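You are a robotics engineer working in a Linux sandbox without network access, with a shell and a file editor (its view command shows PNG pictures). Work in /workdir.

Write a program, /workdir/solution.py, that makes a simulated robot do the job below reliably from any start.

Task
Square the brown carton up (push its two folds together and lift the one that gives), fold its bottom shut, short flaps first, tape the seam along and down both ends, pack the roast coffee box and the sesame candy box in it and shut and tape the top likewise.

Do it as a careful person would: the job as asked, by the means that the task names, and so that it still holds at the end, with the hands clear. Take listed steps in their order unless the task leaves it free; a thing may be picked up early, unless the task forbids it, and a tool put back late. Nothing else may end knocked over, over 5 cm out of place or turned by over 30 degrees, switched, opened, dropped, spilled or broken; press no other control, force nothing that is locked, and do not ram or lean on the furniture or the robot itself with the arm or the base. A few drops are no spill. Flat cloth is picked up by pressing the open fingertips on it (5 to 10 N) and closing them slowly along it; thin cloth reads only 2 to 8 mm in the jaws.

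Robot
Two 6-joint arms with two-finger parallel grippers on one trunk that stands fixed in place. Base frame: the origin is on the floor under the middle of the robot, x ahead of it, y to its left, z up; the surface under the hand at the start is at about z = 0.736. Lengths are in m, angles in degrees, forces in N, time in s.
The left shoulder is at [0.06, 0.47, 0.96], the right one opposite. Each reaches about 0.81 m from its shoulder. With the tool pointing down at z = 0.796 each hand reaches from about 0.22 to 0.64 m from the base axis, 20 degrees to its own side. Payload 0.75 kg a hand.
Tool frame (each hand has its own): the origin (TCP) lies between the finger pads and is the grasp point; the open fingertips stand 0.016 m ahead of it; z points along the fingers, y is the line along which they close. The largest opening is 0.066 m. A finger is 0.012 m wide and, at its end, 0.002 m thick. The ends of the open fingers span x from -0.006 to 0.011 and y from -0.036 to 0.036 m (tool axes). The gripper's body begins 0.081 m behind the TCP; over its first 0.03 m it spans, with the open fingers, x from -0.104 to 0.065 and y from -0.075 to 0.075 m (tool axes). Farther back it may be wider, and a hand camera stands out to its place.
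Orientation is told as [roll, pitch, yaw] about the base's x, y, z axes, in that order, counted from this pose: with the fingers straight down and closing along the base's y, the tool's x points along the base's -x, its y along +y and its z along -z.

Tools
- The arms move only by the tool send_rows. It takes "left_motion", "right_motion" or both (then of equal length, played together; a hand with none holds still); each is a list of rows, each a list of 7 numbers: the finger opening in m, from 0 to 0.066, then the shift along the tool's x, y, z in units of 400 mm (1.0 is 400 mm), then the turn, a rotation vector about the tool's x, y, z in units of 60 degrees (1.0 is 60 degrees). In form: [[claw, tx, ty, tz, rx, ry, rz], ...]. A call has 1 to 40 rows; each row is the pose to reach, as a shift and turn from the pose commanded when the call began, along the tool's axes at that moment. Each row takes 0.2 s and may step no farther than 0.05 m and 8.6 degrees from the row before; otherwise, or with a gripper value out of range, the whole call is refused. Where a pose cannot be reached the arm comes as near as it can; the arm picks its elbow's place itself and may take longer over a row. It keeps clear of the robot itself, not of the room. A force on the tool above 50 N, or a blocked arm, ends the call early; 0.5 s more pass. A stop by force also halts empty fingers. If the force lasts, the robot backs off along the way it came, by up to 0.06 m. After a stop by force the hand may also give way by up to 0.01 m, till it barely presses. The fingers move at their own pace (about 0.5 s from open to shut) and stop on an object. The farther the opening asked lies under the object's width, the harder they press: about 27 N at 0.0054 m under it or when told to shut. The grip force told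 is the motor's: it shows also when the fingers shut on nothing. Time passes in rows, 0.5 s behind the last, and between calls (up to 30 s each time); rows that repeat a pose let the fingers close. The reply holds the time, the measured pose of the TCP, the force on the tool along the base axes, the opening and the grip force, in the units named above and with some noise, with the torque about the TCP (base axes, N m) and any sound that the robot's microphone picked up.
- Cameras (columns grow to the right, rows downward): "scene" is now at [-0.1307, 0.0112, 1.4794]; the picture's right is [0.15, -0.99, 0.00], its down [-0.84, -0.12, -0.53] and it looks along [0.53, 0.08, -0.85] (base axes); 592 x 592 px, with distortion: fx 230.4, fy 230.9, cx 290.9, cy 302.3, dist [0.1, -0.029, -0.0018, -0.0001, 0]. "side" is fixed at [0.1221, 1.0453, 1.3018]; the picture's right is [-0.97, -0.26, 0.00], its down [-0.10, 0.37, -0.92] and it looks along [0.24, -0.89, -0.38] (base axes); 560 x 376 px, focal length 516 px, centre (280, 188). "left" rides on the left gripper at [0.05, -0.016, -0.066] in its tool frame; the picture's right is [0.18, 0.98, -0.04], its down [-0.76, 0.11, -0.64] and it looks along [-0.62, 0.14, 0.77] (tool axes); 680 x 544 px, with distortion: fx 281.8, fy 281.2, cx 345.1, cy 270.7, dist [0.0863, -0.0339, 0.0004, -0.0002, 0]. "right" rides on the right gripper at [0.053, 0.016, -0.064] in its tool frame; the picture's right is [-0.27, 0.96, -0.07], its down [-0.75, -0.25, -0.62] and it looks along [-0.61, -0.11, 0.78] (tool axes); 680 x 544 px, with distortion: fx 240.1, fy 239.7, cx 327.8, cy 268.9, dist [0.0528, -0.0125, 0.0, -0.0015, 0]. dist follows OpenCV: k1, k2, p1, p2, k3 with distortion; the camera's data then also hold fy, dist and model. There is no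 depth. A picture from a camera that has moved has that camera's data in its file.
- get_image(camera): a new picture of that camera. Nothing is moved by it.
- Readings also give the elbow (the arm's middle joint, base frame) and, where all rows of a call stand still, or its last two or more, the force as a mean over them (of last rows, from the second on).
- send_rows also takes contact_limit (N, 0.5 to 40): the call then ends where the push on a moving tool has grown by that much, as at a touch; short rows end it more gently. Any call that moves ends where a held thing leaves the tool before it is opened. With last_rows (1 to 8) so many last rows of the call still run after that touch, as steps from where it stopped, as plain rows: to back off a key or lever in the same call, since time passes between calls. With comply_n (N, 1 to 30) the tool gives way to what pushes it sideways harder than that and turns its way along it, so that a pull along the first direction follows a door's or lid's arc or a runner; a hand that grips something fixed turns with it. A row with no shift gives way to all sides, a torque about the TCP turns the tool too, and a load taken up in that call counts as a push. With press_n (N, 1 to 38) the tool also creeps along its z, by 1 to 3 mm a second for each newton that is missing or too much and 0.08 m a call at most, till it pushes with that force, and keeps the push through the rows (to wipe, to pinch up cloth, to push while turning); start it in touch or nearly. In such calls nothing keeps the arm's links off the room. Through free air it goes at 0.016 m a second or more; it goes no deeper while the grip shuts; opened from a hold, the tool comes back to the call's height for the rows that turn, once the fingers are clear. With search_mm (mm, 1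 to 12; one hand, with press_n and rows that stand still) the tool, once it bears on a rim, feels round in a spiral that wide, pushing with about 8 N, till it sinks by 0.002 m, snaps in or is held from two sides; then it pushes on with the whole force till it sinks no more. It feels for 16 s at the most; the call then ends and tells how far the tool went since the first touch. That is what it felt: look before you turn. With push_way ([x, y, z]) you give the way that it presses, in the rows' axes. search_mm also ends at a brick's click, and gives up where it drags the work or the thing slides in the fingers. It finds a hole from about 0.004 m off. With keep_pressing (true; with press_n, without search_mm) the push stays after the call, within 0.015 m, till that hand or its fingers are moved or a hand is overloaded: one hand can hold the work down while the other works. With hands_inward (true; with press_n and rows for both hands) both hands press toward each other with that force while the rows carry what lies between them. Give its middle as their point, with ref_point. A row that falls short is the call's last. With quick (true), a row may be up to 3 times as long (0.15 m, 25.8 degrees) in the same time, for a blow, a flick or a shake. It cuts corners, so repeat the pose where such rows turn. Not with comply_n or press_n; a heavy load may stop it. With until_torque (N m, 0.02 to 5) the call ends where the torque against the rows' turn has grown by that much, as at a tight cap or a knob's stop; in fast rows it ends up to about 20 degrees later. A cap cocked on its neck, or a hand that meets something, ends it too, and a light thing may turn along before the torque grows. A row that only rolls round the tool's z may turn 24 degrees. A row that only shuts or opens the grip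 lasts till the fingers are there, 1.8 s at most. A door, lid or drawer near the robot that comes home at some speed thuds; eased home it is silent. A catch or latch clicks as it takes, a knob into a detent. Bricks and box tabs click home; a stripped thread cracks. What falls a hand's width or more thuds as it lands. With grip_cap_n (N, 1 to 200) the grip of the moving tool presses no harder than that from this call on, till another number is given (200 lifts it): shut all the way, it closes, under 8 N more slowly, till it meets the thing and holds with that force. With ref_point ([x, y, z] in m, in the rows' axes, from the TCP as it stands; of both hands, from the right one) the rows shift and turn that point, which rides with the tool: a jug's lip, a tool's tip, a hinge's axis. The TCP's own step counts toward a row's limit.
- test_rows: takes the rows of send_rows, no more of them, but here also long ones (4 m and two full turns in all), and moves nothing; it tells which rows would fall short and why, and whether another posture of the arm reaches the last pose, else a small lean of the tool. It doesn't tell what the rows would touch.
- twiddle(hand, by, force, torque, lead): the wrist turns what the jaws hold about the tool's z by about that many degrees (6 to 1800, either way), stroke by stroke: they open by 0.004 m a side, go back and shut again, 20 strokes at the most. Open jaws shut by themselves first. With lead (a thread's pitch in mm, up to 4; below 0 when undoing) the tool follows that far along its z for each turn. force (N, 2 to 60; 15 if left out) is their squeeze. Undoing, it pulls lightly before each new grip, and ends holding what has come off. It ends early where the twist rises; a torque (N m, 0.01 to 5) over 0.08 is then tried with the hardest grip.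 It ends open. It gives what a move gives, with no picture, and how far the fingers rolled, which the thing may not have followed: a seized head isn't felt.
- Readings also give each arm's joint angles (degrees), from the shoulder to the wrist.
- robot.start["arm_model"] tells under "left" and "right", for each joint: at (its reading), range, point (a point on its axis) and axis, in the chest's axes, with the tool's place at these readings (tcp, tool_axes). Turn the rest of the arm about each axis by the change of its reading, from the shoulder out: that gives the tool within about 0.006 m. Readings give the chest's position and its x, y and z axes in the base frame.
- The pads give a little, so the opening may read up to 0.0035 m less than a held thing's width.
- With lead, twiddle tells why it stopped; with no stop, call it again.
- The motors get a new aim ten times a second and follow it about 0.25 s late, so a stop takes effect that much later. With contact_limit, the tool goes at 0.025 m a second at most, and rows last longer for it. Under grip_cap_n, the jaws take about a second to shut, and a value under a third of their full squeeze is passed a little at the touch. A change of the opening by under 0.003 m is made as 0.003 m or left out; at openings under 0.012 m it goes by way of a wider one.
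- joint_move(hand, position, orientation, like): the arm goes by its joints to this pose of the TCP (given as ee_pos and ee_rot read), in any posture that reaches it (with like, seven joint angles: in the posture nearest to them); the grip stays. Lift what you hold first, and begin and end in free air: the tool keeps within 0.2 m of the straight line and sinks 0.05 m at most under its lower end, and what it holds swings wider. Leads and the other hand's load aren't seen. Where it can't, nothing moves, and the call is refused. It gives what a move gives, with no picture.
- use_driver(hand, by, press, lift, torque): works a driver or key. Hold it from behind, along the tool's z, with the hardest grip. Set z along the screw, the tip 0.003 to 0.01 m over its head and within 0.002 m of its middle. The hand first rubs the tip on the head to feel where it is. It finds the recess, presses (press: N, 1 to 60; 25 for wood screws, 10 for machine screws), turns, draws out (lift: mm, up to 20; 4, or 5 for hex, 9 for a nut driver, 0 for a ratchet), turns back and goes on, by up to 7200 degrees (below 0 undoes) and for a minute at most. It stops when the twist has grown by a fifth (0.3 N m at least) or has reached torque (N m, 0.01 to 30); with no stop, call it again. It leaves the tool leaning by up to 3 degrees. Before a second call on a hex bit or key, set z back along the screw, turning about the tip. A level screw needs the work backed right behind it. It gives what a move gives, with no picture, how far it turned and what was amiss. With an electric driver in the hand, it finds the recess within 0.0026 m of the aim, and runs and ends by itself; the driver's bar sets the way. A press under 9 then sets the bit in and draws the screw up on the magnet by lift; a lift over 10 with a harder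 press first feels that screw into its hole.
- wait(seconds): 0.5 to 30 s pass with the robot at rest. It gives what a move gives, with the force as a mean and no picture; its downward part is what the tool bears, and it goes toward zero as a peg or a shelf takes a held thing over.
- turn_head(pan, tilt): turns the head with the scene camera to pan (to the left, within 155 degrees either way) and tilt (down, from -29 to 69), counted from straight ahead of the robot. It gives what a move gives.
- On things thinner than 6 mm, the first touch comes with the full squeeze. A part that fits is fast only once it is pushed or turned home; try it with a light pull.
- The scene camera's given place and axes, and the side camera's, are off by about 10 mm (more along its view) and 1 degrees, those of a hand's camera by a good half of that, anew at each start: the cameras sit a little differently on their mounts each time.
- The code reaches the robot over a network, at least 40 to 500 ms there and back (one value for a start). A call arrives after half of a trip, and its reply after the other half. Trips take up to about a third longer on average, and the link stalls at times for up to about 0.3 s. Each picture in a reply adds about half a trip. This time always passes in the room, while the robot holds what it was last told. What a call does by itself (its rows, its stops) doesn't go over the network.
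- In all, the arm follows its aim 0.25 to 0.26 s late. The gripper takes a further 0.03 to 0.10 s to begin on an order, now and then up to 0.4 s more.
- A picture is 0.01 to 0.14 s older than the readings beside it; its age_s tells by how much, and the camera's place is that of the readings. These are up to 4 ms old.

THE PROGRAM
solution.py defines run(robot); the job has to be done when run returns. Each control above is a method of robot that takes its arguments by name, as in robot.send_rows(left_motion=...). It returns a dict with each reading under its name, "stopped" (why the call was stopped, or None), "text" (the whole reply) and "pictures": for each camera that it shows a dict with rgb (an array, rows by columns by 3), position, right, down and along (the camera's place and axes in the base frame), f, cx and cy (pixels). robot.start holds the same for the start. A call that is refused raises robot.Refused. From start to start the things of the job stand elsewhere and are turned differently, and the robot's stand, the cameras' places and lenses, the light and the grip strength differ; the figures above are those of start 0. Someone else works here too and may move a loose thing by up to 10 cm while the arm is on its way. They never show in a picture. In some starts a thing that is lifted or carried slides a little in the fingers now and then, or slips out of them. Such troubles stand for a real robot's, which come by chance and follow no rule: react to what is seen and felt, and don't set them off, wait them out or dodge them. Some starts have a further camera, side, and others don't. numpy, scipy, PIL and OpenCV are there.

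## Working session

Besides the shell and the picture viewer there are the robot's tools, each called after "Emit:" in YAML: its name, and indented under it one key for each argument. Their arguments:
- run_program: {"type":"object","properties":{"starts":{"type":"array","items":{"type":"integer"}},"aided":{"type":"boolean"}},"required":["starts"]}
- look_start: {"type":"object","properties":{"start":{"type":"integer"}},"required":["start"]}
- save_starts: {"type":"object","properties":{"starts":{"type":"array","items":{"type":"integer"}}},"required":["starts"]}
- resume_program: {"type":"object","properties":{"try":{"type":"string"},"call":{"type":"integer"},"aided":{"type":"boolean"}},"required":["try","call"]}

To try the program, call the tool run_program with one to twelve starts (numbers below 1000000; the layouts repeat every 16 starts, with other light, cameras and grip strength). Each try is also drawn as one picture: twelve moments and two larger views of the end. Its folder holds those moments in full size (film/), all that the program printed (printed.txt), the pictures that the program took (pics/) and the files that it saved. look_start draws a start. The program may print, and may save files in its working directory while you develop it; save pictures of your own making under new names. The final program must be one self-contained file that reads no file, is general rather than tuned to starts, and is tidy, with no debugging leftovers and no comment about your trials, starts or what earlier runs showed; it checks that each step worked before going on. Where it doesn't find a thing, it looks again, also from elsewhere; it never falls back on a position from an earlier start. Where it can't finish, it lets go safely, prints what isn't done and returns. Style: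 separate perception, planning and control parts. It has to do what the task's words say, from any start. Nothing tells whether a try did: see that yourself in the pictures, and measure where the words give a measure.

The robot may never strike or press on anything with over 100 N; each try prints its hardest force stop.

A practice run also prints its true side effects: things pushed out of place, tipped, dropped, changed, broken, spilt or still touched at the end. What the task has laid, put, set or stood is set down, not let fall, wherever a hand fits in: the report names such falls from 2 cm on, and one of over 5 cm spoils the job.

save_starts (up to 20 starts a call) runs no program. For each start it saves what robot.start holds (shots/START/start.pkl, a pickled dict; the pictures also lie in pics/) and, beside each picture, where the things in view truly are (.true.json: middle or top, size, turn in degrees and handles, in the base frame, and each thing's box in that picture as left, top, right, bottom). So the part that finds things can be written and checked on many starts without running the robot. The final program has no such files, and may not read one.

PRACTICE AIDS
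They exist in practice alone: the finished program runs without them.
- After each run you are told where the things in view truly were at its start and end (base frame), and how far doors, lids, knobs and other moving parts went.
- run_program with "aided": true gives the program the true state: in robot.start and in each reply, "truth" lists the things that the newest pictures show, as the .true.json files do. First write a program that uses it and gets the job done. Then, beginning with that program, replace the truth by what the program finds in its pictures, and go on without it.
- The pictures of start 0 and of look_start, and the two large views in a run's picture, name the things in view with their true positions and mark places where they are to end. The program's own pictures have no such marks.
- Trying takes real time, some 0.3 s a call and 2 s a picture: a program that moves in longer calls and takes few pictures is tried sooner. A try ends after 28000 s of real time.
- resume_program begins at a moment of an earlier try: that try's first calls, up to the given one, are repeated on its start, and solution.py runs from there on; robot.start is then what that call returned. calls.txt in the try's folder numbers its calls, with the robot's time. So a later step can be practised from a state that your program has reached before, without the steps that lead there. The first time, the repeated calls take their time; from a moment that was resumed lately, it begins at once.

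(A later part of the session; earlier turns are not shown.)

```bash
cd /workdir && cat src/f_poses.py
```

```text
# ----------------------------------------------------------------------------
# Planning: where the hands go. On the standing carton x points to its far end, y to its left
# ----------------------------------------------------------------------------

TIP = 0.016
WORK_HEADING = -25.0
TAIL = 0.043
LEAST_MERIT = -11
GUN_GRIP = frame(GUN_HOLD, (sin(42), 0, -cos(42)), x=X)
GUN_SLIDING_GRIPS = [(-0.056, 0), (-0.056, 25), (-0.114, 0), (-0.134, -20), (-0.114, 40), (-0.134, -40), (-0.134, 55)]
PACKING_GRIPS = [(-0.01, 7, 0)]
SHIFTING_GRIPS = list(product((0, -0.025, 0.025), (0, 15, 30, 45, 55), (0, -8, 8)))


def raised(matrix, height):
    return shift(z=height) @ matrix


def backed(tool, distance):
    return tool @ shift(z=-distance)


def drawn_off(tool, distance):
    """The tool, moved as steeply upward as what lies between its open fingers lets it."""
    return shift(*distance * unit(Z - tool[2, 1] * tool[:3, 1])) @ tool


def fingertips(position, z, x):
    return frame(position, z, x=x) @ shift(-0.0025, 0, -TIP)


def flat_middle(base):
    return base @ shift(WIDTH / 2)


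def flat_edge(base, side, along):
    """A place on the flat carton's outline, with y pointing outward; side is that way's angle from the right fold."""
    reach = HALF_TUBE if side % 180 else (LENGTH + WIDTH) / 2
    return flat_middle(base) @ turn_z(side - 90) @ shift(along, reach, 0.003 if side else 0.008)


def at_edge(edge, way, along, outward, out=0.0):
    """Shut fingertips beside an edge, just over the bench; the hand leans so far along the edge and away from it."""
    return leaning(edge, (0, out + 0.003, 0.001 + 0.007 * sin(along)), way * along, outward, x=way * X)


def at_left_fold(base, out=0.0, height=0.003, lean=44):
    return base @ fingertips((-LENGTH / 2 - 0.0016 - out, 0, height), (sin(lean), 0, -cos(lean)), -Y)


def at_right_fold(base, corner, out=0.0, lean=38):
    along, height = LENGTH / 2 + WIDTH * cos(corner) + 0.0016 + out, 0.0028 + (WIDTH + 0.0025) * sin(corner)
    return base @ fingertips((along, 0, height), (-sin(lean), 0, -cos(lean)), -Y)


def round_right_fold(base, corner, gap):
    """Fingers with this gap astride the right fold, the lower one's tip on the wall beneath it."""
    wall = np.clip(corner, 45, 90)
    offset = (0.25 + wall / 300) * (cos(wall) * X + sin(wall) * Z) + sin(45) / 2 * (X - Z)
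    return at_right_fold(base @ shift(*-gap * offset), corner, lean=45)


def pinching(carton, end, lean, along=0.01, height=0.103):
    """The hold on an upright short flap: end is -1 for the near one, and the hand leans toward the left wall."""
    return carton.end_wall(end) @ frame((0, along, height), (0, -sin(lean), -cos(lean)), x=-Y)


def standing_way(carton, goal, bench, lean):
    """The left hand's hold on the lying carton, and its poses as it turns it upright, just over the goal."""
    first, last, way = carton.end_wall(-1), goal.end_wall(-1), [pinching(carton, -1, lean, 0.018, 0.107)]
    for share in (0.05, 0.25, 0.5, 0.75, 1):
        middle = first[:3, 3] + share * (last - first)[:3, 3]
        middle[2] = bench + 0.03 + SIDE * cos(90 * share) + HALF_TUBE * sin(90 * share)
        turn = heading(first) + share * wrap(heading(last) - heading(first))
        way.append(shift(*middle) @ turn_z(turn) @ turn_x(90 - 90 * share) @ inverse(first) @ way[0])
    return way


def leaning(rim, point, far, left, x=-Y):
    """Fingertips at a point over the carton, the hand leaning so far toward its far end and its left side."""
    return rim @ fingertips(point, (-sin(far) / cos(far), -sin(left) / cos(left), -1), x)


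def on_flap(angle, radius, off):
    """How far inward and upward of its hinge a point off a flap's outer face lies."""
    return radius * sin(angle) - off * cos(angle), radius * cos(angle) + off * sin(angle)


def on_near_flap(rim, angle, radius, gap=0.064):
    """The left hand's far fingertip on the near flap; its other one ends up outside the wall."""
    inward, up = on_flap(angle, radius, 0.003)
    return leaning(rim, (inward - 0.112, 0.018, up - CARD), -26, 8) @ shift(y=gap / 2 + 0.001)


def on_far_flap(rim, angle, radius):
    inward, up = on_flap(angle, radius, 0.003)
    return leaning(rim, (0.112 - inward, -0.005, up - CARD), min(26, angle / 2 + 5), -18) @ shift(y=OPEN / 2)


def on_short_flaps(rim):
    """The open right hand holds the near flap down with one fingertip and the far one with the other finger's side."""
    return leaning(rim, (-0.048, -0.016, -0.008), 24, -14) @ shift(y=-OPEN / 2)


def by_corner(rim, angle, lag=0, gap=CARD):
    """The left hand's hold on the left flap's near corner; opened, it can roll back on its outer fingertip."""
    face = rim @ shift(y=SIDE - CARD / 2) @ turn_x(angle) @ shift(-0.1, CARD / 2, 0.057)
    return face @ turn_x(-lag) @ frame((0, -gap / 2, 0.01), (sin(50), 0, -cos(50)), x=-X)


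def by_edge(rim, side, angle):
    """The hold on the free edge of a long flap for the hand on that side."""
    hinge, lean = rim @ shift(-side * 0.04, side * (SIDE - CARD / 2)) @ turn_x(side * angle), 24 if side > 0 else -6
    return hinge @ frame((0, 0, 0.06), (sin(lean), 0, -cos(lean)), x=-X)


def on_right_flap(rim, angle, radius=0.058):
    inward, up = on_flap(angle, radius, 0.003)
    return leaning(rim, (0.005, inward - 0.077, up), 8, -np.clip(90 - angle, 38, 72), x=-X)


def on_left_flap(rim, height):
    return leaning(rim, (-0.078, 0.026, height + 0.005), -30, 24, x=-X)


def astride_seam(rim, height):
    return leaning(rim, (-0.06, 0, height + 0.005), -35, 0, x=-X)


def beside_seam(rim, height):
    return leaning(rim, (-0.02, 0.06, height), -30, 38, x=-X)


def rolling(rim, along, height, tilt):
    """The gun's pose with its roller at a point over the seam; its handle tilts toward the near end."""
    return rim @ frame((along, 0, height), -Y, x=sin(tilt) * X - cos(tilt) * Z) @ shift(*-ROLLER)


def clamping(foot, side, turn, height, out=0.0):
    """Fingertips on the long walls: the left pair turns the carton about the right ones."""
    if side < 0:
        return foot @ frame((0, -SIDE - out, height - 0.003), Y, x=-Z) @ turn_y(28) @ shift(0.003, 0, -TIP)
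    return foot @ shift(z=height) @ turn_y(turn) @ frame((0, SIDE + out, 0), -Y, x=-X) @ shift(-0.001, 0, -TIP)


def box_grip(size, along, tilt, lean):
    """The tool's pose on a box, across its width; it tilts toward the box's x axis."""
    return shift(along, 0, size[2] - 0.008) @ turn_x(lean) @ frame((0, 0, 0), (-sin(tilt), 0, -cos(tilt)), x=X)


def stowed(carton, box, along, height):
    """The pose of a box crosswise over the carton's floor; toward an end it leans, for the hand to fit in."""
    lean = 420 * (np.clip(along, -0.018, 0.018) - along)
    floor = 2 * CARD - HALF_SHUT + box.size[1] / 2 * abs(sin(lean))
    return carton.middle @ shift(along, min(0.008, height / 8), floor + height) @ turn_y(lean) @ turn_z(90)


def low_spheres(model, tool):
    """The room that an arm takes up while its hand works close over the bench."""
    return arm_spheres(model.links(model.nearest(tool, PARKED)), 0.0)


class Places:
    """Where the carton is worked on: within easy reach of both hands, well on the bench and clear of the gun."""

    def __init__(self, room, right_model, gun):
        def grazing(base):
            spheres = low_spheres(right_model, at_right_fold(base, 2, 0.015))
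            return max(0, (spheres[:, 3] + 0.015 - cuboid_distances(spheres[:, :3], gun_bulk(gun))).max())

        x = 0.385 if Plan.at(room.inside, (0.385, -0.04))[0] > 0.09 else 0.398
        self.opening = min((placed((x + 0.017, y, room.bench, -100)) for y in (0.04, 0.055, 0.07, 0.085)), key=grazing)
        self.squaring, self.sealing, self.turned, self.packing = (
            placed((x, y, room.bench, WORK_HEADING)) for y in (-0.02, -0.06, -0.01, 0.06))
        self.turning = placed((x + 0.016, -0.015, room.bench, -14))


def gun_places(model, base, grip, margin):
    """Poses of the lying gun, from the nearest on, at which a grip keeps clear of the deck and the joints' ends."""
    for turn in (0, 5, -5, 10, -10, 16, -16, 24, -24):
        place = base @ about_hold(turn_z(turn))
        lack = DECK_EDGE + 0.018 - apply(place, GUN_HOLD - 0.177 * X)[0]
        place = shift(lack + 0.015 if lack > 0 else 0) @ place
        path = best_path(model, [raised(place @ grip, 0.1), place @ grip], PARKED)
        if path and min(map(model.margin, path)) > margin:
            yield place


def gun_slides(start, goals):
    """The poses of the resting gun on its way to each footing, and then those of ever smaller parts of these ways."""
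    here, rest = placing(gun_footing(start)), GUN_RESTS[gun_side(start)]
    for (shifted, turned), goal in product(((1, 1), (1, 0.5), (0.6, 0.6), (1, 0.25), (0.3, 0.3), (1, 0)), goals):
        x, y, _, turn = placing(goal) - here
        step = np.array([shifted * x, shifted * y, 0, turned * wrap(turn)])
        if turned == 1 or norm(step[:2]) > 0.03 or abs(step[3]) > 10:
            yield [placed(here + share * step) @ rest for share in np.linspace(0, 1, 2 + int(abs(step[3]) / 25))]


def gun_tipping(start):
    """The gun's poses as it is rolled past its balance: from its hub onto its back, or from an edge onto its plate."""
    side, most, lift = (270, 0.82, 0.02) if gun_side(start) == 180 else (0, 0.6, 0.005)
    for share in np.linspace(0, most, 5):
        base = blend(start, gun_footing(start) @ GUN_RESTS[side], share)
        yield raised(base, gun_corners(start)[:, 2].min() - gun_corners(base)[:, 2].min() + share * lift)


class GunStrokes:
    """How a hand moves the gun on the bench by its handle. A stroke is a grip and the gun's poses."""

    def __init__(self, model, room, things):
        self.model, self.room, self.things = model, room, things
        places = np.array([(x, model.shoulder[1] + 0.02, room.bench) for x in np.arange(0.36, 0.48, 0.01)])
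        roominess = np.minimum(Plan.at(room.inside, places) + 0.11, Plan.at(room.clear, places)).clip(max=0.23)
        self.handy_place = places[np.argmax(roominess - 0.3 * np.abs(places[:, 0] - 0.41))]

    def gap(self, *bases):
        """How far the gun keeps from all but the bench."""
        points = np.vstack([gun_corners(base) for base in bases]) * (1, 1, 0) + (self.room.bench + 0.06) * Z
        return self.room.clearances(np.c_[points, np.zeros(len(points))], self.things).min()

    def stroke(self, way):
        def behind_fingers(q):
            return arm_spheres(model.links(q), OPEN)[FINGER_SPHERES:]

        def is_free(q):
            return (model.margin(q) > 4 and q[2] > 22 and elbow_room(model, q) > 0
                    and self.room.clearances(behind_fingers(q), self.things).min() > 0)

        model, side = self.model, gun_side(way[0])
        for (along, lean), sense in product(GUN_SLIDING_GRIPS, (-1, 1)):
            handle = shift(min(along, -0.066 * bool(side)), GUN_HOLD[1], 0.028) @ turn_x(-side)
            grip = handle @ frame(0.009 * abs(sin(side)) * Z, (sin(lean), 0, -cos(lean)), x=sense * X)
            tools = [base @ grip for base in way]
            path = best_path(model, [raised(tools[0], 0.1), *tools, drawn_off(tools[-1], 0.08)], PARKED)
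            if path and all(map(is_free, path)):
                hand = behind_fingers(model.nearest(tools[0], path[0]))
                if (cuboid_distances(hand[:, :3], gun_bulk(way[0])) - hand[:, 3]).min() > -0.005:
                    return grip, way
        return None

    def tipping(self, base, spare=0.0):
        way = list(gun_tipping(base))
        safe = min(self.gap(*way) - 0.03, Plan.at(self.room.inside, base[:3, 3])[0] - 0.1) > spare
        return self.stroke(way) if safe else None

    def toward(self, start, goal):
        """The next stroke for the gun to lie on its plate at the goal, or None; it is turned where there is room."""
        side = gun_side(start)
        goals = [goal, placed((*self.handy_place, heading(goal)))]
        if side:
            stroke = self.tipping(start)
            if stroke:
                return stroke
            places = (placed((*self.handy_place + (x, y, 0), turn))
                      for x, y, turn in product((0.01, 0.05, -0.04), (0, -0.06), (-20, 10, -55)))
            goals = [place for place in places if self.tipping(place @ GUN_RESTS[side], 0.01)]
        least = min(0, self.gap(start), self.gap(goal)) - 0.005
        ways = (way for way in gun_slides(start, goals) if self.gap(*way) > least)
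        return next(filter(None, map(self.stroke, ways)), None)


def on_gun(model, base, height):
    """Shut fingertips over the top of the resting gun's roll, the hand leaning toward its shoulder."""
    top = apply(base, ROLL) + ROLL_RADIUS * Z
    if gun_side(base) % 180 == 0:
        top = apply(base, ROLL - (0.02, 0.002, 0.0035)) + 0.028 * Z
    x, y, _ = model.shoulder - top
    lean = np.interp(np.hypot(x, y), (0.42, 0.62), (10, 36))
    return leaning(placed((*top, atan2(y, x))), (0, 0, height + 0.005), lean, 0, x=X)


def edge_stance(model, room, things, edges):
    """The best stance, as (merit, the arguments of at_edge), in which a hand can go along with an edge."""
    best = (-np.inf, None)
    for stance in product((1, -1), (0, 20, 38), (25, 42, 5, -12)):
        merit = -0.05 * abs(stance[2] - 25) - 0.03 * stance[1]
        tools = [at_edge(edge, *stance, out=0.008) for edge in edges]
        path = merit > best[0] and best_path(model, [raised(tools[0], 0.07), *tools, raised(tools[-1], 0.05)], PARKED)
        if path and all(q[2] > 25 and abs(q[4]) > 12 and model.margin(q) > 6 for q in path):
            spheres = np.array([arm_spheres(model.links(q), 0.0) for q in path])
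            fingers, rest = (part.reshape(-1, 4) for part in np.split(spheres, [FINGER_SPHERES], axis=1))
            gap = min(room.clearances(rest, things).min(), Plan.at(room.clear, fingers).min(),
                      Plan.at(room.inside, edges[0][:3, 3])[0] - 0.01,
                      (cuboid_distances(fingers[:, :3], things) - fingers[:, 3]).min())
            best = max(best, (merit + 400 * min(gap - 0.008, 0), stance), key=lambda pair: pair[0])
    return best


def flat_way(start, way, turn):
    """The flat carton's poses as it is shifted and turned about its middle."""
    return [shift(*way * min(1, 1.5 * share)) @ flat_middle(start) @ turn_z(turn * share) @ shift(-WIDTH / 2)
            for share in np.linspace(0, 1, 4)]


def sliding_plan(models, room, things, start, goal):
    """How the hands slide the flat carton between them, all or part of its way: (edges, stance) for each."""
    way, turn = (flat_middle(goal) - flat_middle(start))[:3, 3], wrap(heading(goal) - heading(start))
    sides = sorted((0, 90, 180, 270), key=lambda side: -sin(heading(start) + side + turn / 4))[:2]
    best, plan = LEAST_MERIT, None
    shares = (1, 1), (1, 0.5), (0.5, 0.25)
    for (shifted, turned), side, along in product(shares, sides, (0, -0.04, 0.04, -0.07, 0.07)):
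        if best > -2 - 4 * (1 - turned):
            break
        bases = flat_way(start, way * shifted, turn * turned)
        ways = [[flat_edge(base, side + flip, along * cos(flip)) for base in bases] for flip in (0, 180)]
        merits, stances = zip(*(edge_stance(model, room, things, edges) for model, edges in zip(models.values(), ways)))
        if min(merits) - 4 * (1 - turned) > best:
            best, plan = min(merits) - 4 * (1 - turned), dict(zip(models, zip(ways, stances)))
    return plan


def pushing_plan(models, room, things, start, goal):
    """How one hand pushes the flat carton a little nearer to its goal."""
    way = (flat_middle(goal) - flat_middle(start))[:3, 3]
    outward = {side: flat_edge(start, side, 0)[:3, 1] for side in (0, 90, 180, 270)}
    for side, (hand, model) in product(sorted(outward, key=lambda side: outward[side] @ way)[:2], models.items()):
        push = outward[side] * np.clip(outward[side] @ way, -0.08, -0.02)
        edges = [flat_edge(base, side, 0) for base in flat_way(start, push, 0)]
        merit, stance = edge_stance(model, room, things, edges)
        if merit > LEAST_MERIT:
            return {hand: (edges, stance)}
    return None


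def parking_places(room, left_model, places, box, others, one_more=False):
    """Poses for a box, beside the work places and pointing at the left shoulder; the roomiest come first."""
    def roominess(base):
        solids = replace(box, base=base).shape()
        rim = apply(base, [(along, across, 0.02) for along in (-0.065, 0, 0.065) for across in (-0.03, 0.03)])
        gaps = [Plan.at(room.inside, rim).min() + 0.015, Plan.at(room.clear, rim).min() - 0.04,
                (cuboid_distances(busy[:, :3], solids) - busy[:, 3]).min(),
                cuboid_distances(rim, others).min() - 0.03, cuboid_distances(rim, carton).min() - 0.06]
        stretch = max(0, norm(base[:2, 3] - left_model.shoulder[:2]) - 0.54)
        return min(*gaps, 0.035) - 0.01 * base[0, 3] - 0.3 * stretch

    def left_over(base):
        apart = (np.abs(apply(inverse(base), bases[:, :3, 3]))[:, :2] - (0.155, 0.086)).max(axis=1)
        return np.minimum(scores, apart).max()

    low_hands = at_left_fold(places.opening, 0.03), clamping(places.turning, 1, 180, 0.08, 0.03)
    busy = np.vstack([low_spheres(left_model, tool) for tool in low_hands])
    carton = Carton(raised(places.packing, HALF_SHUT), lower=90).shape()
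    bases = np.array([placed((x, y, room.bench, atan2(left_model.shoulder[1] - y, left_model.shoulder[0] - x)))
                      for x, y in product(np.arange(0.29, 0.63, 0.015), np.arange(0.27, 0.56, 0.015))])
    scores = np.array([roominess(base) for base in bases])
    ranks = np.minimum(scores, [left_over(base) for base in bases]) + 0.1 * scores if one_more else scores
    return [bases[index] for index in np.argsort(-ranks) if scores[index] > -0.012]


def relay_places(room, left_model, box, others):
    """Poses for a box, between the arms, at which the left hand can take it."""
    def clearances(spheres):
        return room.clearances(spheres, others)

    for x, y, turn in product(np.arange(0.32, 0.52, 0.04), np.arange(0.16, -0.05, -0.04), (0, -30, 30, -60, 60, 90)):
        base = placed((x, y, room.bench, turn + atan2(left_model.shoulder[1] - y, left_model.shoulder[0] - x)))
        rim = apply(base, [(along, across, 0.005) for along in (-0.065, 0, 0.065) for across in (-0.03, 0.03)])
        gap = min(Plan.at(room.inside, rim).min(), Plan.at(room.clear, rim).min(), cuboid_distances(rim, others).min())
        if gap > 0.015 and box_grasps(left_model, replace(box, base=base), clearances, PACKING_GRIPS):
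            yield from (base, base @ turn_z(180))


def box_grasps(model, box, clearances, grips):
    """Ways to take a box, as (merit, the box with its x axis toward the hand's tilt, grip); the best come first."""
    grasps = []
    for turn, (along, tilt, lean) in product((0, 180), grips):
        turned, grip = replace(box, base=box.base @ turn_z(turn)), box_grip(box.size, along, tilt, lean)
        tool = turned.base @ grip
        path = best_path(model, [backed(tool, 0.09), tool, raised(tool, 0.04)], PARKED)
        if path and min(q[2] for q in path) > 22:
            gap = min(clearances(arm_spheres(model.links(q), OPEN)).min() for q in path)
            awkward = 0.1 * abs(tilt - 15) + abs(lean) + 100 * abs(along) + 0.03 * abs(path[-1][5])
            if gap > -0.008:
                grasps.append((600 * min(gap, 0.012) - awkward, turned, grip))
    return sorted(grasps, key=lambda grasp: -grasp[0])
```

```bash
cd /workdir && cat src/b_shapes.py && cat src/g_control.py
```

```text
# ----------------------------------------------------------------------------
# Shapes: a thing is a list of convex solids, each given by its vertices
# ----------------------------------------------------------------------------

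LENGTH, WIDTH, CARD = 0.22, 0.15, 0.004
LONG_HINGE, SHORT_HINGE, FLAP = 0.0505, 0.0465, 0.077
HALF_TUBE = LONG_HINGE + FLAP
HALF_SHUT = LONG_HINGE + CARD / 2
END = LENGTH / 2 + CARD
SIDE = WIDTH / 2 + CARD

BOX_SIZES = {"sesame candy box": (0.111, 0.050, 0.040), "roast coffee box": (0.121, 0.052, 0.060)}

ROLLER, ROLLER_RADIUS = np.array([0.1405, -0.0515, 0.0315]), 0.0122
ROLL, ROLL_RADIUS, HUB_RADIUS = np.array([0.0355, 0.009, 0.0315]), 0.054, 0.0365
TAPE_WIDTH = 0.048
GUN_RED_PARTS = slice(2)
GUN_HOLD, GUN_MIDDLE, GUN_WEIGHT = np.array([-0.044, -0.017, 0.022]), np.array([0.005, 0, 0.027]), 4.1
GUN_PLATE = [(-0.039, -0.033, 0), (-0.039, 0.023, 0), (0.066, 0.023, 0), (0.15, -0.045, 0), (0.145, -0.059, 0)]
GUN_RESTS = {side: shift(z=height) @ turn_y(-rise) @ turn_x(side) @ shift(z=-0.029)
             for side, height, rise in ((0, 0.029, 0), (90, 0.046, 7.1), (180, 0.028, 0), (270, 0.049, 20.5))}

DECK_EDGE, DECK_TOP = 0.18, 0.833
BENCH_HEIGHT, WORK_DEPTH = 0.74, 0.66
FINGER_SPHERES, HAND_SPHERES = 8, 16


def cuboid(low, high):
    return np.array([(x, y, z) for x in (low[0], high[0]) for y in (low[1], high[1]) for z in (low[2], high[2])])


def cylinder(middle, radius, height, sides=24):
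    angles = np.arange(sides) * 360 / sides
    ring = np.c_[radius * cos(angles), radius * sin(angles), np.zeros(sides)] + middle
    return np.r_[ring - Z * height / 2, ring + Z * height / 2]


def placed(values):
    """The pose of (x, y, z, heading)."""
    return shift(*values[:3]) @ turn_z(values[3])


def placing(matrix):
    return np.r_[matrix[:3, 3], heading(matrix)]


def nudged(matrix, change):
    """A pose shifted, and turned about its own origin, along the room's axes."""
    return pose(matrix[:3, 3] + change[:3], twist(change)[:3, :3] @ matrix[:3, :3])


@dataclass
class Carton:
    """The opened carton round its middle. Flap angles go near, far, right, left and count inward."""

    middle: np.ndarray
    corner: float = 90.0
    upper: tuple = (0, 0, 0, 0)
    lower: float = 0.0

    @classmethod
    def lying(cls, base, corner):
        """On a long wall; base is on the bench under that wall's centre."""
        return cls(base @ shift(WIDTH / 2 * cos(corner), 0, CARD + WIDTH / 2 * sin(corner)) @ turn_x(90), corner)

    @property
    def rim(self):
        return self.middle @ shift(z=LONG_HINGE)

    @property
    def upright(self):
        return self.middle[2, 2] > 0.9

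    def end_wall(self, end):
        return self.middle @ shift(end * LENGTH / 2) @ turn_z(self.corner - 90) @ shift(end * CARD / 2)

    def shape(self):
        across = WIDTH / 2 * np.array([cos(self.corner), sin(self.corner), 0])
        walls = ((-LENGTH / 2 * X, self.corner - 90, WIDTH / 2, SHORT_HINGE),
                 (LENGTH / 2 * X, self.corner + 90, WIDTH / 2, SHORT_HINGE),
                 (-across, 90, LENGTH / 2, LONG_HINGE),
                 (across, -90, LENGTH / 2, LONG_HINGE))
        solids = []
        for (centre, inward, half, hinge), upper in zip(walls, self.upper):
            wall = self.middle @ shift(*centre) @ turn_z(inward) @ shift(-CARD / 2)
            solids.append(apply(wall, cuboid((-CARD / 2, -half, -hinge), (CARD / 2, half, hinge))))
            for way, angle in ((1, upper), (-1, self.lower)):
                flap = cuboid((-CARD / 2, 0.002 - half, 0), (CARD / 2, half - 0.002, way * FLAP))
                solids.append(apply(wall @ shift(z=way * hinge) @ turn_y(way * angle), flap))
        return solids

    def changed(self, change):
        """Shifted (three values), turned (three), sheared (one) and with its upper flaps bent (four)."""
        return Carton(nudged(self.middle, change), self.corner + change[6], tuple(self.upper + change[7:]), self.lower)

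    def resting(self, height):
        return replace(self, middle=shift(z=height - np.vstack(self.shape())[:, 2].min()) @ self.middle)


@dataclass
class Box:
    name: str
    base: np.ndarray
    size: np.ndarray

    def shape(self):
        return [apply(self.base, cuboid(self.size * (-0.5, -0.5, 0), self.size * (0.5, 0.5, 1)))]

    def changed(self, change):
        """Shifted (three values), turned (three), scaled (one) and stretched (three)."""
        return Box(self.name, nudged(self.base, change), self.size * (1 + change[6]) + change[7:])


def flat_top(along):
    """Height of the flat carton's upper face."""
    return 2 * CARD + np.minimum(along + LENGTH / 2, WIDTH) * sin(2)


def flat_shape(base):
    """The upper face of the flat carton, and the long flaps that show from under its short ones."""
    left, crease, right = -LENGTH / 2 - 0.0006, WIDTH - LENGTH / 2, WIDTH + LENGTH / 2 + 0.0006
    plates = ((left, crease, LONG_HINGE), (crease, right, LONG_HINGE),
              (left + 0.0036, crease, SHORT_HINGE + FLAP), (crease, right - 0.0036, HALF_TUBE - 0.0003))
    upper = [[(x, y, flat_top(x)) for x in (a, b) for y in (-half, half)] for a, b, half in plates]
    lower = [(x, y, CARD) for x in (left + 0.004, crease) for y in (0.001 - HALF_TUBE, HALF_TUBE - 0.001)]
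    return [apply(base, plate) for plate in upper + [lower]]


def flat_bulk(base):
    return [apply(base, cuboid((-LENGTH / 2, -HALF_TUBE, 0), (LENGTH / 2 + WIDTH, HALF_TUBE, 0.014)))]


def gun_shape(base):
    """The coloured parts of the tape gun, above its side plate: handle, hub, roll, roller and the tape between."""
    handle = np.vstack([cuboid((-0.154, -0.0277, 0.012) + bevel, (-0.023, -0.0063, 0.0466) - bevel)
                        for bevel in 0.0035 * (1 - np.eye(3))])
    roll, roller = cylinder(ROLL, ROLL_RADIUS, TAPE_WIDTH), cylinder(ROLLER, ROLLER_RADIUS, TAPE_WIDTH, 12)
    hub = cylinder(ROLL + 0.025 * Z, HUB_RADIUS, 0.001)
    return [apply(base, part) for part in (handle, hub, roll, roller, np.r_[roller[[7, 19]], roll[[1, 25]]])]


def gun_corners(base):
    return np.vstack([*gun_shape(base), apply(base, GUN_PLATE)])


def gun_side(base):
    """How far the resting gun is rolled from lying on its plate: onto its belly, its hub or its back."""
    return round(atan2(base[2, 1], base[2, 2]) / 90) % 4 * 90


def gun_footing(base):
    """The level pose on the bench under the resting gun."""
    return base @ inverse(GUN_RESTS[gun_side(base)])


def about_hold(change):
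    """A change of the gun's pose, made about the place where its handle is held."""
    return shift(*GUN_HOLD) @ change @ shift(*-GUN_HOLD)


def gun_bulk(base):
    return [apply(base, cuboid((-0.155, -0.03, 0), (-0.015, -0.005, 0.046))),
            apply(base, cuboid((-0.017, -0.05, 0), (0.095, 0.066, 0.058))),
            apply(base, cuboid((0.07, -0.066, 0), (0.155, 0.02, 0.058)))]


def arm_spheres(links, gap):
    """Spheres (x, y, z, radius) that enclose an arm; the hand's come first."""
    shoulder, elbow, wrist, _, tool = links
    finger = ((0.001, 0.010, 0.007), (0.005, -0.005, 0.013), (0.011, -0.025, 0.022), (0.016, -0.05, 0.029))
    hand = [(0.002, side * (gap / 2 + out), z, radius) for side in (-1, 1) for out, z, radius in finger]
    hand += [(0, y, -0.085, 0.03) for y in (-0.055, -0.02, 0.02, 0.055)]
    hand += [(0.055, 0, -0.078, 0.03), (-0.084, 0, -0.113, 0.038), (-0.01, 0, -0.125, 0.038), (0, 0, -0.165, 0.04)]
    hand = np.array(hand)
    spheres = [np.c_[apply(tool, hand[:, :3]), hand[:, 3]]]
    for start, end in ((wrist, elbow), (elbow, shoulder)):
        spheres.append(np.c_[np.linspace(start[:3, 3], end[:3, 3], 7, endpoint=False), np.full(7, 0.048)])
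    return np.vstack(spheres)


# ----------------------------------------------------------------------------
# Control: the soft joints are led ahead by what their load and friction take
# ----------------------------------------------------------------------------

@dataclass
class Move:
    arm: "Arm"
    poses: list
    grip: float
    push: np.ndarray


@dataclass
class Cargo:
    """What a hand carries, in its tool frame: its bulk, its upper side, its weight, and where it presses."""

    spheres: np.ndarray
    top: tuple = (0, 0, 0)
    weight: float = 0.0
    middle: tuple = (0, 0, 0)
    nose: tuple = (0, 0, 0)


class Arm:
    """What an arm reads, where it is meant to be, and what it has been told so as to get there."""

    GIVE = np.array([0.9, 0.3, 0.3, 1.1, 0.5, 4.0])
    SAG = np.array([0.75, 0.165, 0.2, 0.8, 0.35, 2.5])
    FRICTION = np.array([0.25, 0.06, 0.28, 0.15, 0.1, 0.37])
    LOAD_FRICTION = np.array([0.1, 0.107, 0.11, 0.15, 0.05, 0.0])
    NOTHING = Cargo(np.zeros((0, 4)))
    EMPTY_GAP = 0.0012

    def __init__(self, name, start):
        self.name = name
        self.told = self.model = Kinematics(name, start)
        self.cargo = self.NOTHING
        self.read(start)
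        self.grip = min(self.gap, OPEN)
        self.stay()

    def read(self, reply):
        self.q = np.delete(reply[self.name + "_joint angles"], 2)
        self.gap = reply[self.name + "_finger_gap"]

    def stopped(self):
        """After a stop the robot orders about what holds the arm where it is; later rows count from there."""
        order = self.q - self.SAG * self.told.weight_torques(self.q)
        self.sent, self.adrift = self.told.tool(order), True
        return order

    def stay(self):
        self.aim_q, self.order_q = self.q, self.stopped()
        self.push, self.bias, self.way = np.zeros(3), np.zeros(6), np.zeros(6)

    @property
    def pose(self):
        return self.model.tool(self.q)

    @property
    def aim(self):
        return self.model.tool(self.aim_q)

    @property
    def lag(self):
        return (self.aim - self.pose)[:3, 3]

    @property
    def holds(self):
        return self.grip == 0 and self.gap > self.EMPTY_GAP

    def spheres(self, q):
        links = self.model.links(q)
        carried = np.c_[apply(links[4], self.cargo.spheres[:, :3]), self.cargo.spheres[:, 3]]
        return np.r_[arm_spheres(links, self.grip), carried]

    def to(self, *poses, grip=None, push=None):
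        """A move through these poses; the opening and the force to push with stay unless given."""
        return Move(self, list(poses) or [self.aim], self.grip if grip is None else grip,
                    self.push if push is None else push * np.ones(3))

    def lead(self, q, push):
        """Sets the joint angles to order so that the arm comes to rest at q, pushing."""
        jacobian = self.told.jacobian(q)
        self.way = np.clip(self.way + (q - self.aim_q + self.SAG * ((push - self.push) @ jacobian[:3])) / 0.15, -1, 1)
        axes, weight = self.told.tool(q)[:3, :3], -self.cargo.weight * Z
        torque = np.cross(axes @ self.cargo.middle, weight) - np.cross(axes @ self.cargo.nose, push)
        load = self.told.weight_torques(q) + np.r_[weight - push, torque] @ jacobian
        self.aim_q, self.push = q, push
        self.order_q = q - self.SAG * load + (self.FRICTION + self.LOAD_FRICTION * abs(load)) * self.way + self.bias

    def force_of(self, bias):
        return np.linalg.lstsq(self.told.jacobian(self.q)[:3].T, bias / self.GIVE, rcond=None)[0]

    def insist(self, most):
        """Leads further by what the joints fell short, up to so many newtons."""
        bias = self.bias + 0.8 * (self.aim_q - self.q)
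        self.bias = bias * min(1, most / (norm(self.force_of(bias)) + 1e-9))

    def ease(self, keep_force=False):
        self.push = self.push + keep_force * self.force_of(self.bias)
        self.bias = np.zeros(6)


class Rig:
    """Both arms and the cameras."""

    MOST_ROWS = 40

    def __init__(self, robot):
        self.robot = robot
        self.left, self.right = self.arms = [Arm(name, robot.start) for name in HANDS]
        self.heard = ""

    def other(self, arm):
        return self.right if arm is self.left else self.left

    def call(self, name, **arguments):
        reply = getattr(self.robot, name)(**arguments)
        self.heard += " " + str(reply.get("heard") or "")
        if "left_ee_pos" in reply:
            for arm in self.arms:
                arm.read(reply)
        return reply

    def halt(self, reason, moving):
        """After a stop the arms that moved stay where they are, and the other one takes up its hold again."""
        for arm in self.arms:
            if arm in moving or arm.name + " hand" in reason:
                arm.stay()
        if self.send(self.resumed({})):
            for arm in self.arms:
                arm.stay()
        raise Stopped(reason)

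    def listen(self):
        """What has been heard since the last time of asking."""
        heard, self.heard = self.heard, ""
        return heard

    def picture(self, camera):
        return self.call("get_image", camera=camera)["pictures"][camera]

    def wait(self, seconds):
        self.call("wait", seconds=seconds)

    def anchor(self, arm):
        """Gives the arm its order anew as an absolute one, so that later rows count from a known pose."""
        tool = arm.told.tool(arm.order_q)
        with suppress(self.robot.Refused):
            reply = self.call("joint_move", hand=arm.name, position=tool[:3, 3].tolist(),
                              orientation=told_angles(tool).tolist(), like=np.insert(arm.order_q, 2, 0).tolist())
            arm.sent, arm.adrift = tool, False
            if reply["stopped"]:
                self.halt(reply["stopped"], [arm])

    def send(self, orders, **options):
        """Sends each arm its list of (pose, opening), and tells why the robot stopped, if it did."""
        motions = {}
        for arm, rows in orders.items():
            steps = [(inverse(arm.sent) @ tool, grip) for tool, grip in rows]
            motions[arm.name + "_motion"] = [
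                np.r_[grip, step[:3, 3] / 0.4, rotation_between(np.eye(4), step) / 60].tolist() for step, grip in steps]
        try:
            reply = self.call("send_rows", **motions, **options)
        except self.robot.Refused as refusal:
            for arm in orders:
                arm.aim_q = arm.order_q = arm.q
            raise Stopped(str(refusal)) from refusal
        for arm, rows in orders.items():
            arm.sent, arm.grip = rows[-1]
        if "out of reach" in reply["text"] and not reply["stopped"]:
            for arm in orders:
                arm.stay()
            raise FellShort("a pose was out of reach")
        return reply["stopped"]

    def perform(self, orders, **options):
        """Sends lists of any length. A stop because open or empty fingers came off something is passed over."""
        while any(orders.values()):
            holding = [arm for arm, rows in orders.items() if arm.holds and rows[-1][1] == 0]
            stop = self.send({arm: rows[:self.MOST_ROWS] for arm, rows in orders.items()}, **options)
            parted = re.search(r"row (\d+).*held thing left", stop or "")
            if not stop:
                orders = {arm: rows[self.MOST_ROWS:] for arm, rows in orders.items()}
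            elif parted and all(self.other(arm).name + " hand" in stop for arm in holding):
                orders, options = self.resumed({arm: rows[int(parted[1]) - 1:] for arm, rows in orders.items()}), {}
            else:
                self.halt(stop, orders)

    def resumed(self, orders):
        """What is left of stopped orders, with a lead-in from where both hands have come to rest."""
        orders = {arm: orders.get(arm) or [(arm.sent, arm.grip)] for arm in self.arms}
        for arm in self.arms:
            arm.stopped()
        count = max(steps_between(arm.sent, rows[0][0], 0.03, 6) for arm, rows in orders.items())
        return {arm: [(blend(arm.sent, rows[0][0], step / count), rows[0][1]) for step in range(1, count)]
                + padded(rows, max(map(len, orders.values()))) for arm, rows in orders.items()}

    def play(self, tracks, **options):
        """Leads each arm through its list of (joint angles, opening, push), all of one length."""
        orders = {arm: [] for arm in tracks}
        for points in zip(*tracks.values()):
            starts = [arm.order_q for arm in tracks]
            for arm, (q, _, push) in zip(tracks, points):
                arm.lead(q, push)
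            count = max(rows_between(arm.told, start, arm.order_q) for arm, start in zip(tracks, starts))
            for arm, start, (_, grip, _) in zip(tracks, starts, points):
                orders[arm] += [(arm.told.tool(q), grip) for q in np.linspace(start, arm.order_q, count + 1)[1:]]
        self.perform(orders, **options)

    def move(self, *moves, speed=0.1, turn=25, hold=0, **options):
        """Takes the hands together along straight lines; hold adds rows at the end, for the fingers."""
        legs = max(len(move.poses) for move in moves)
        ways = [padded([move.arm.aim] + move.poses, legs + 1) for move in moves]
        counts = [max(steps_between(way[leg], way[leg + 1], speed * ROW_TIME, turn * ROW_TIME) for way in ways)
                  for leg in range(legs)]
        ramp = max(1, *(int(norm(move.push - move.arm.push) / 3) for move in moves))
        tracks = {}
        for move, way in zip(moves, ways):
            arm = move.arm
            path = follow(arm.model, arm.aim_q, way, counts)
            if path is None:
                raise Failure(f"the {arm.name} hand cannot reach {way[-1][:3, 3].round(2)}")
            tracks[arm] = [(q, move.grip, arm.push + (move.push - arm.push) * min(1, row / ramp))
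                           for row, q in enumerate(padded(path, max(len(path), ramp) + hold), 1)]
        self.play(tracks, **options)

    def steer(self, *moves, most=8, again=0, speed=0.05):
        """Like move, but makes up after each pose for what the hands were pushed aside."""
        legs = max(len(move.poses) for move in moves) + again
        for leg in range(legs):
            self.move(*(replace(move, poses=[padded(move.poses, legs)[leg]]) for move in moves), speed=speed)
            for move in moves:
                move.arm.insist(most)

    def reach_down(self, arm, tool):
        """Takes open fingers round a thing, feeling whether they come down on it."""
        for short in (0.012, 0):
            self.move(arm.to(backed(tool, short)), speed=0.05, contact_limit=35)
            if norm(arm.lag) > 0.009:
                raise Stopped("the fingers came down on something")

    def hoist(self, arm, height):
        """Lifts a load; an arm that is stretched too far to bear it draws it nearer first."""
        homeward = shift(*0.03 * unit((arm.model.shoulder - arm.aim[:3, 3]) * (1, 1, 0)))
        self.move(arm.to(raised(arm.aim, 0.025)), speed=0.05)
        for _ in range(4):
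            if arm.lag[2] > 0.009:
                self.move(arm.to(homeward @ arm.aim), speed=0.05)
        self.move(arm.to(raised(arm.aim, height - 0.025)), speed=0.05)

    def swing(self, arm, path, grip=None):
        """Takes one arm through a list of joint angles, with a pause at each so that it cuts no corner."""
        self.play({arm: [(q, arm.grip if grip is None else grip, np.zeros(3)) for q in np.repeat(path, 2, axis=0)]})
        if arm.adrift:
            self.anchor(arm)


class Sight:
    """Takes pictures and turns them into views, with the cameras where the calibration puts them."""

    def __init__(self, rig):
        self.rig, self.scene_camera = rig, None
        self.whites = {name: [] for name in ("scene", *HANDS)}

    def shot(self, arm=None):
        name = arm.name if arm else "scene"
        picture = self.rig.picture(name)
        camera, q = told_camera(picture), None
        if arm:
            q = arm.told.nearest(camera @ inverse(arm.told.mount), arm.q)
            q = arm.q if q is None else q
            camera = arm.model.camera(q)
        elif self.scene_camera is not None:
            camera = self.scene_camera
        whites = self.whites[name]
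        view = View(picture, camera, np.median(whites, axis=0) if len(whites) > 2 else None)
        whites.append(view.white)
        view.hide(np.vstack([arm_spheres(each.model.links(each.q), each.gap) for each in self.rig.arms]))
        return name, q, view

    def look(self, *arms):
        """Views from the head and from these hands."""
        self.rig.wait(0.5)
        return [self.shot(arm)[2] for arm in (None, *arms)]
```

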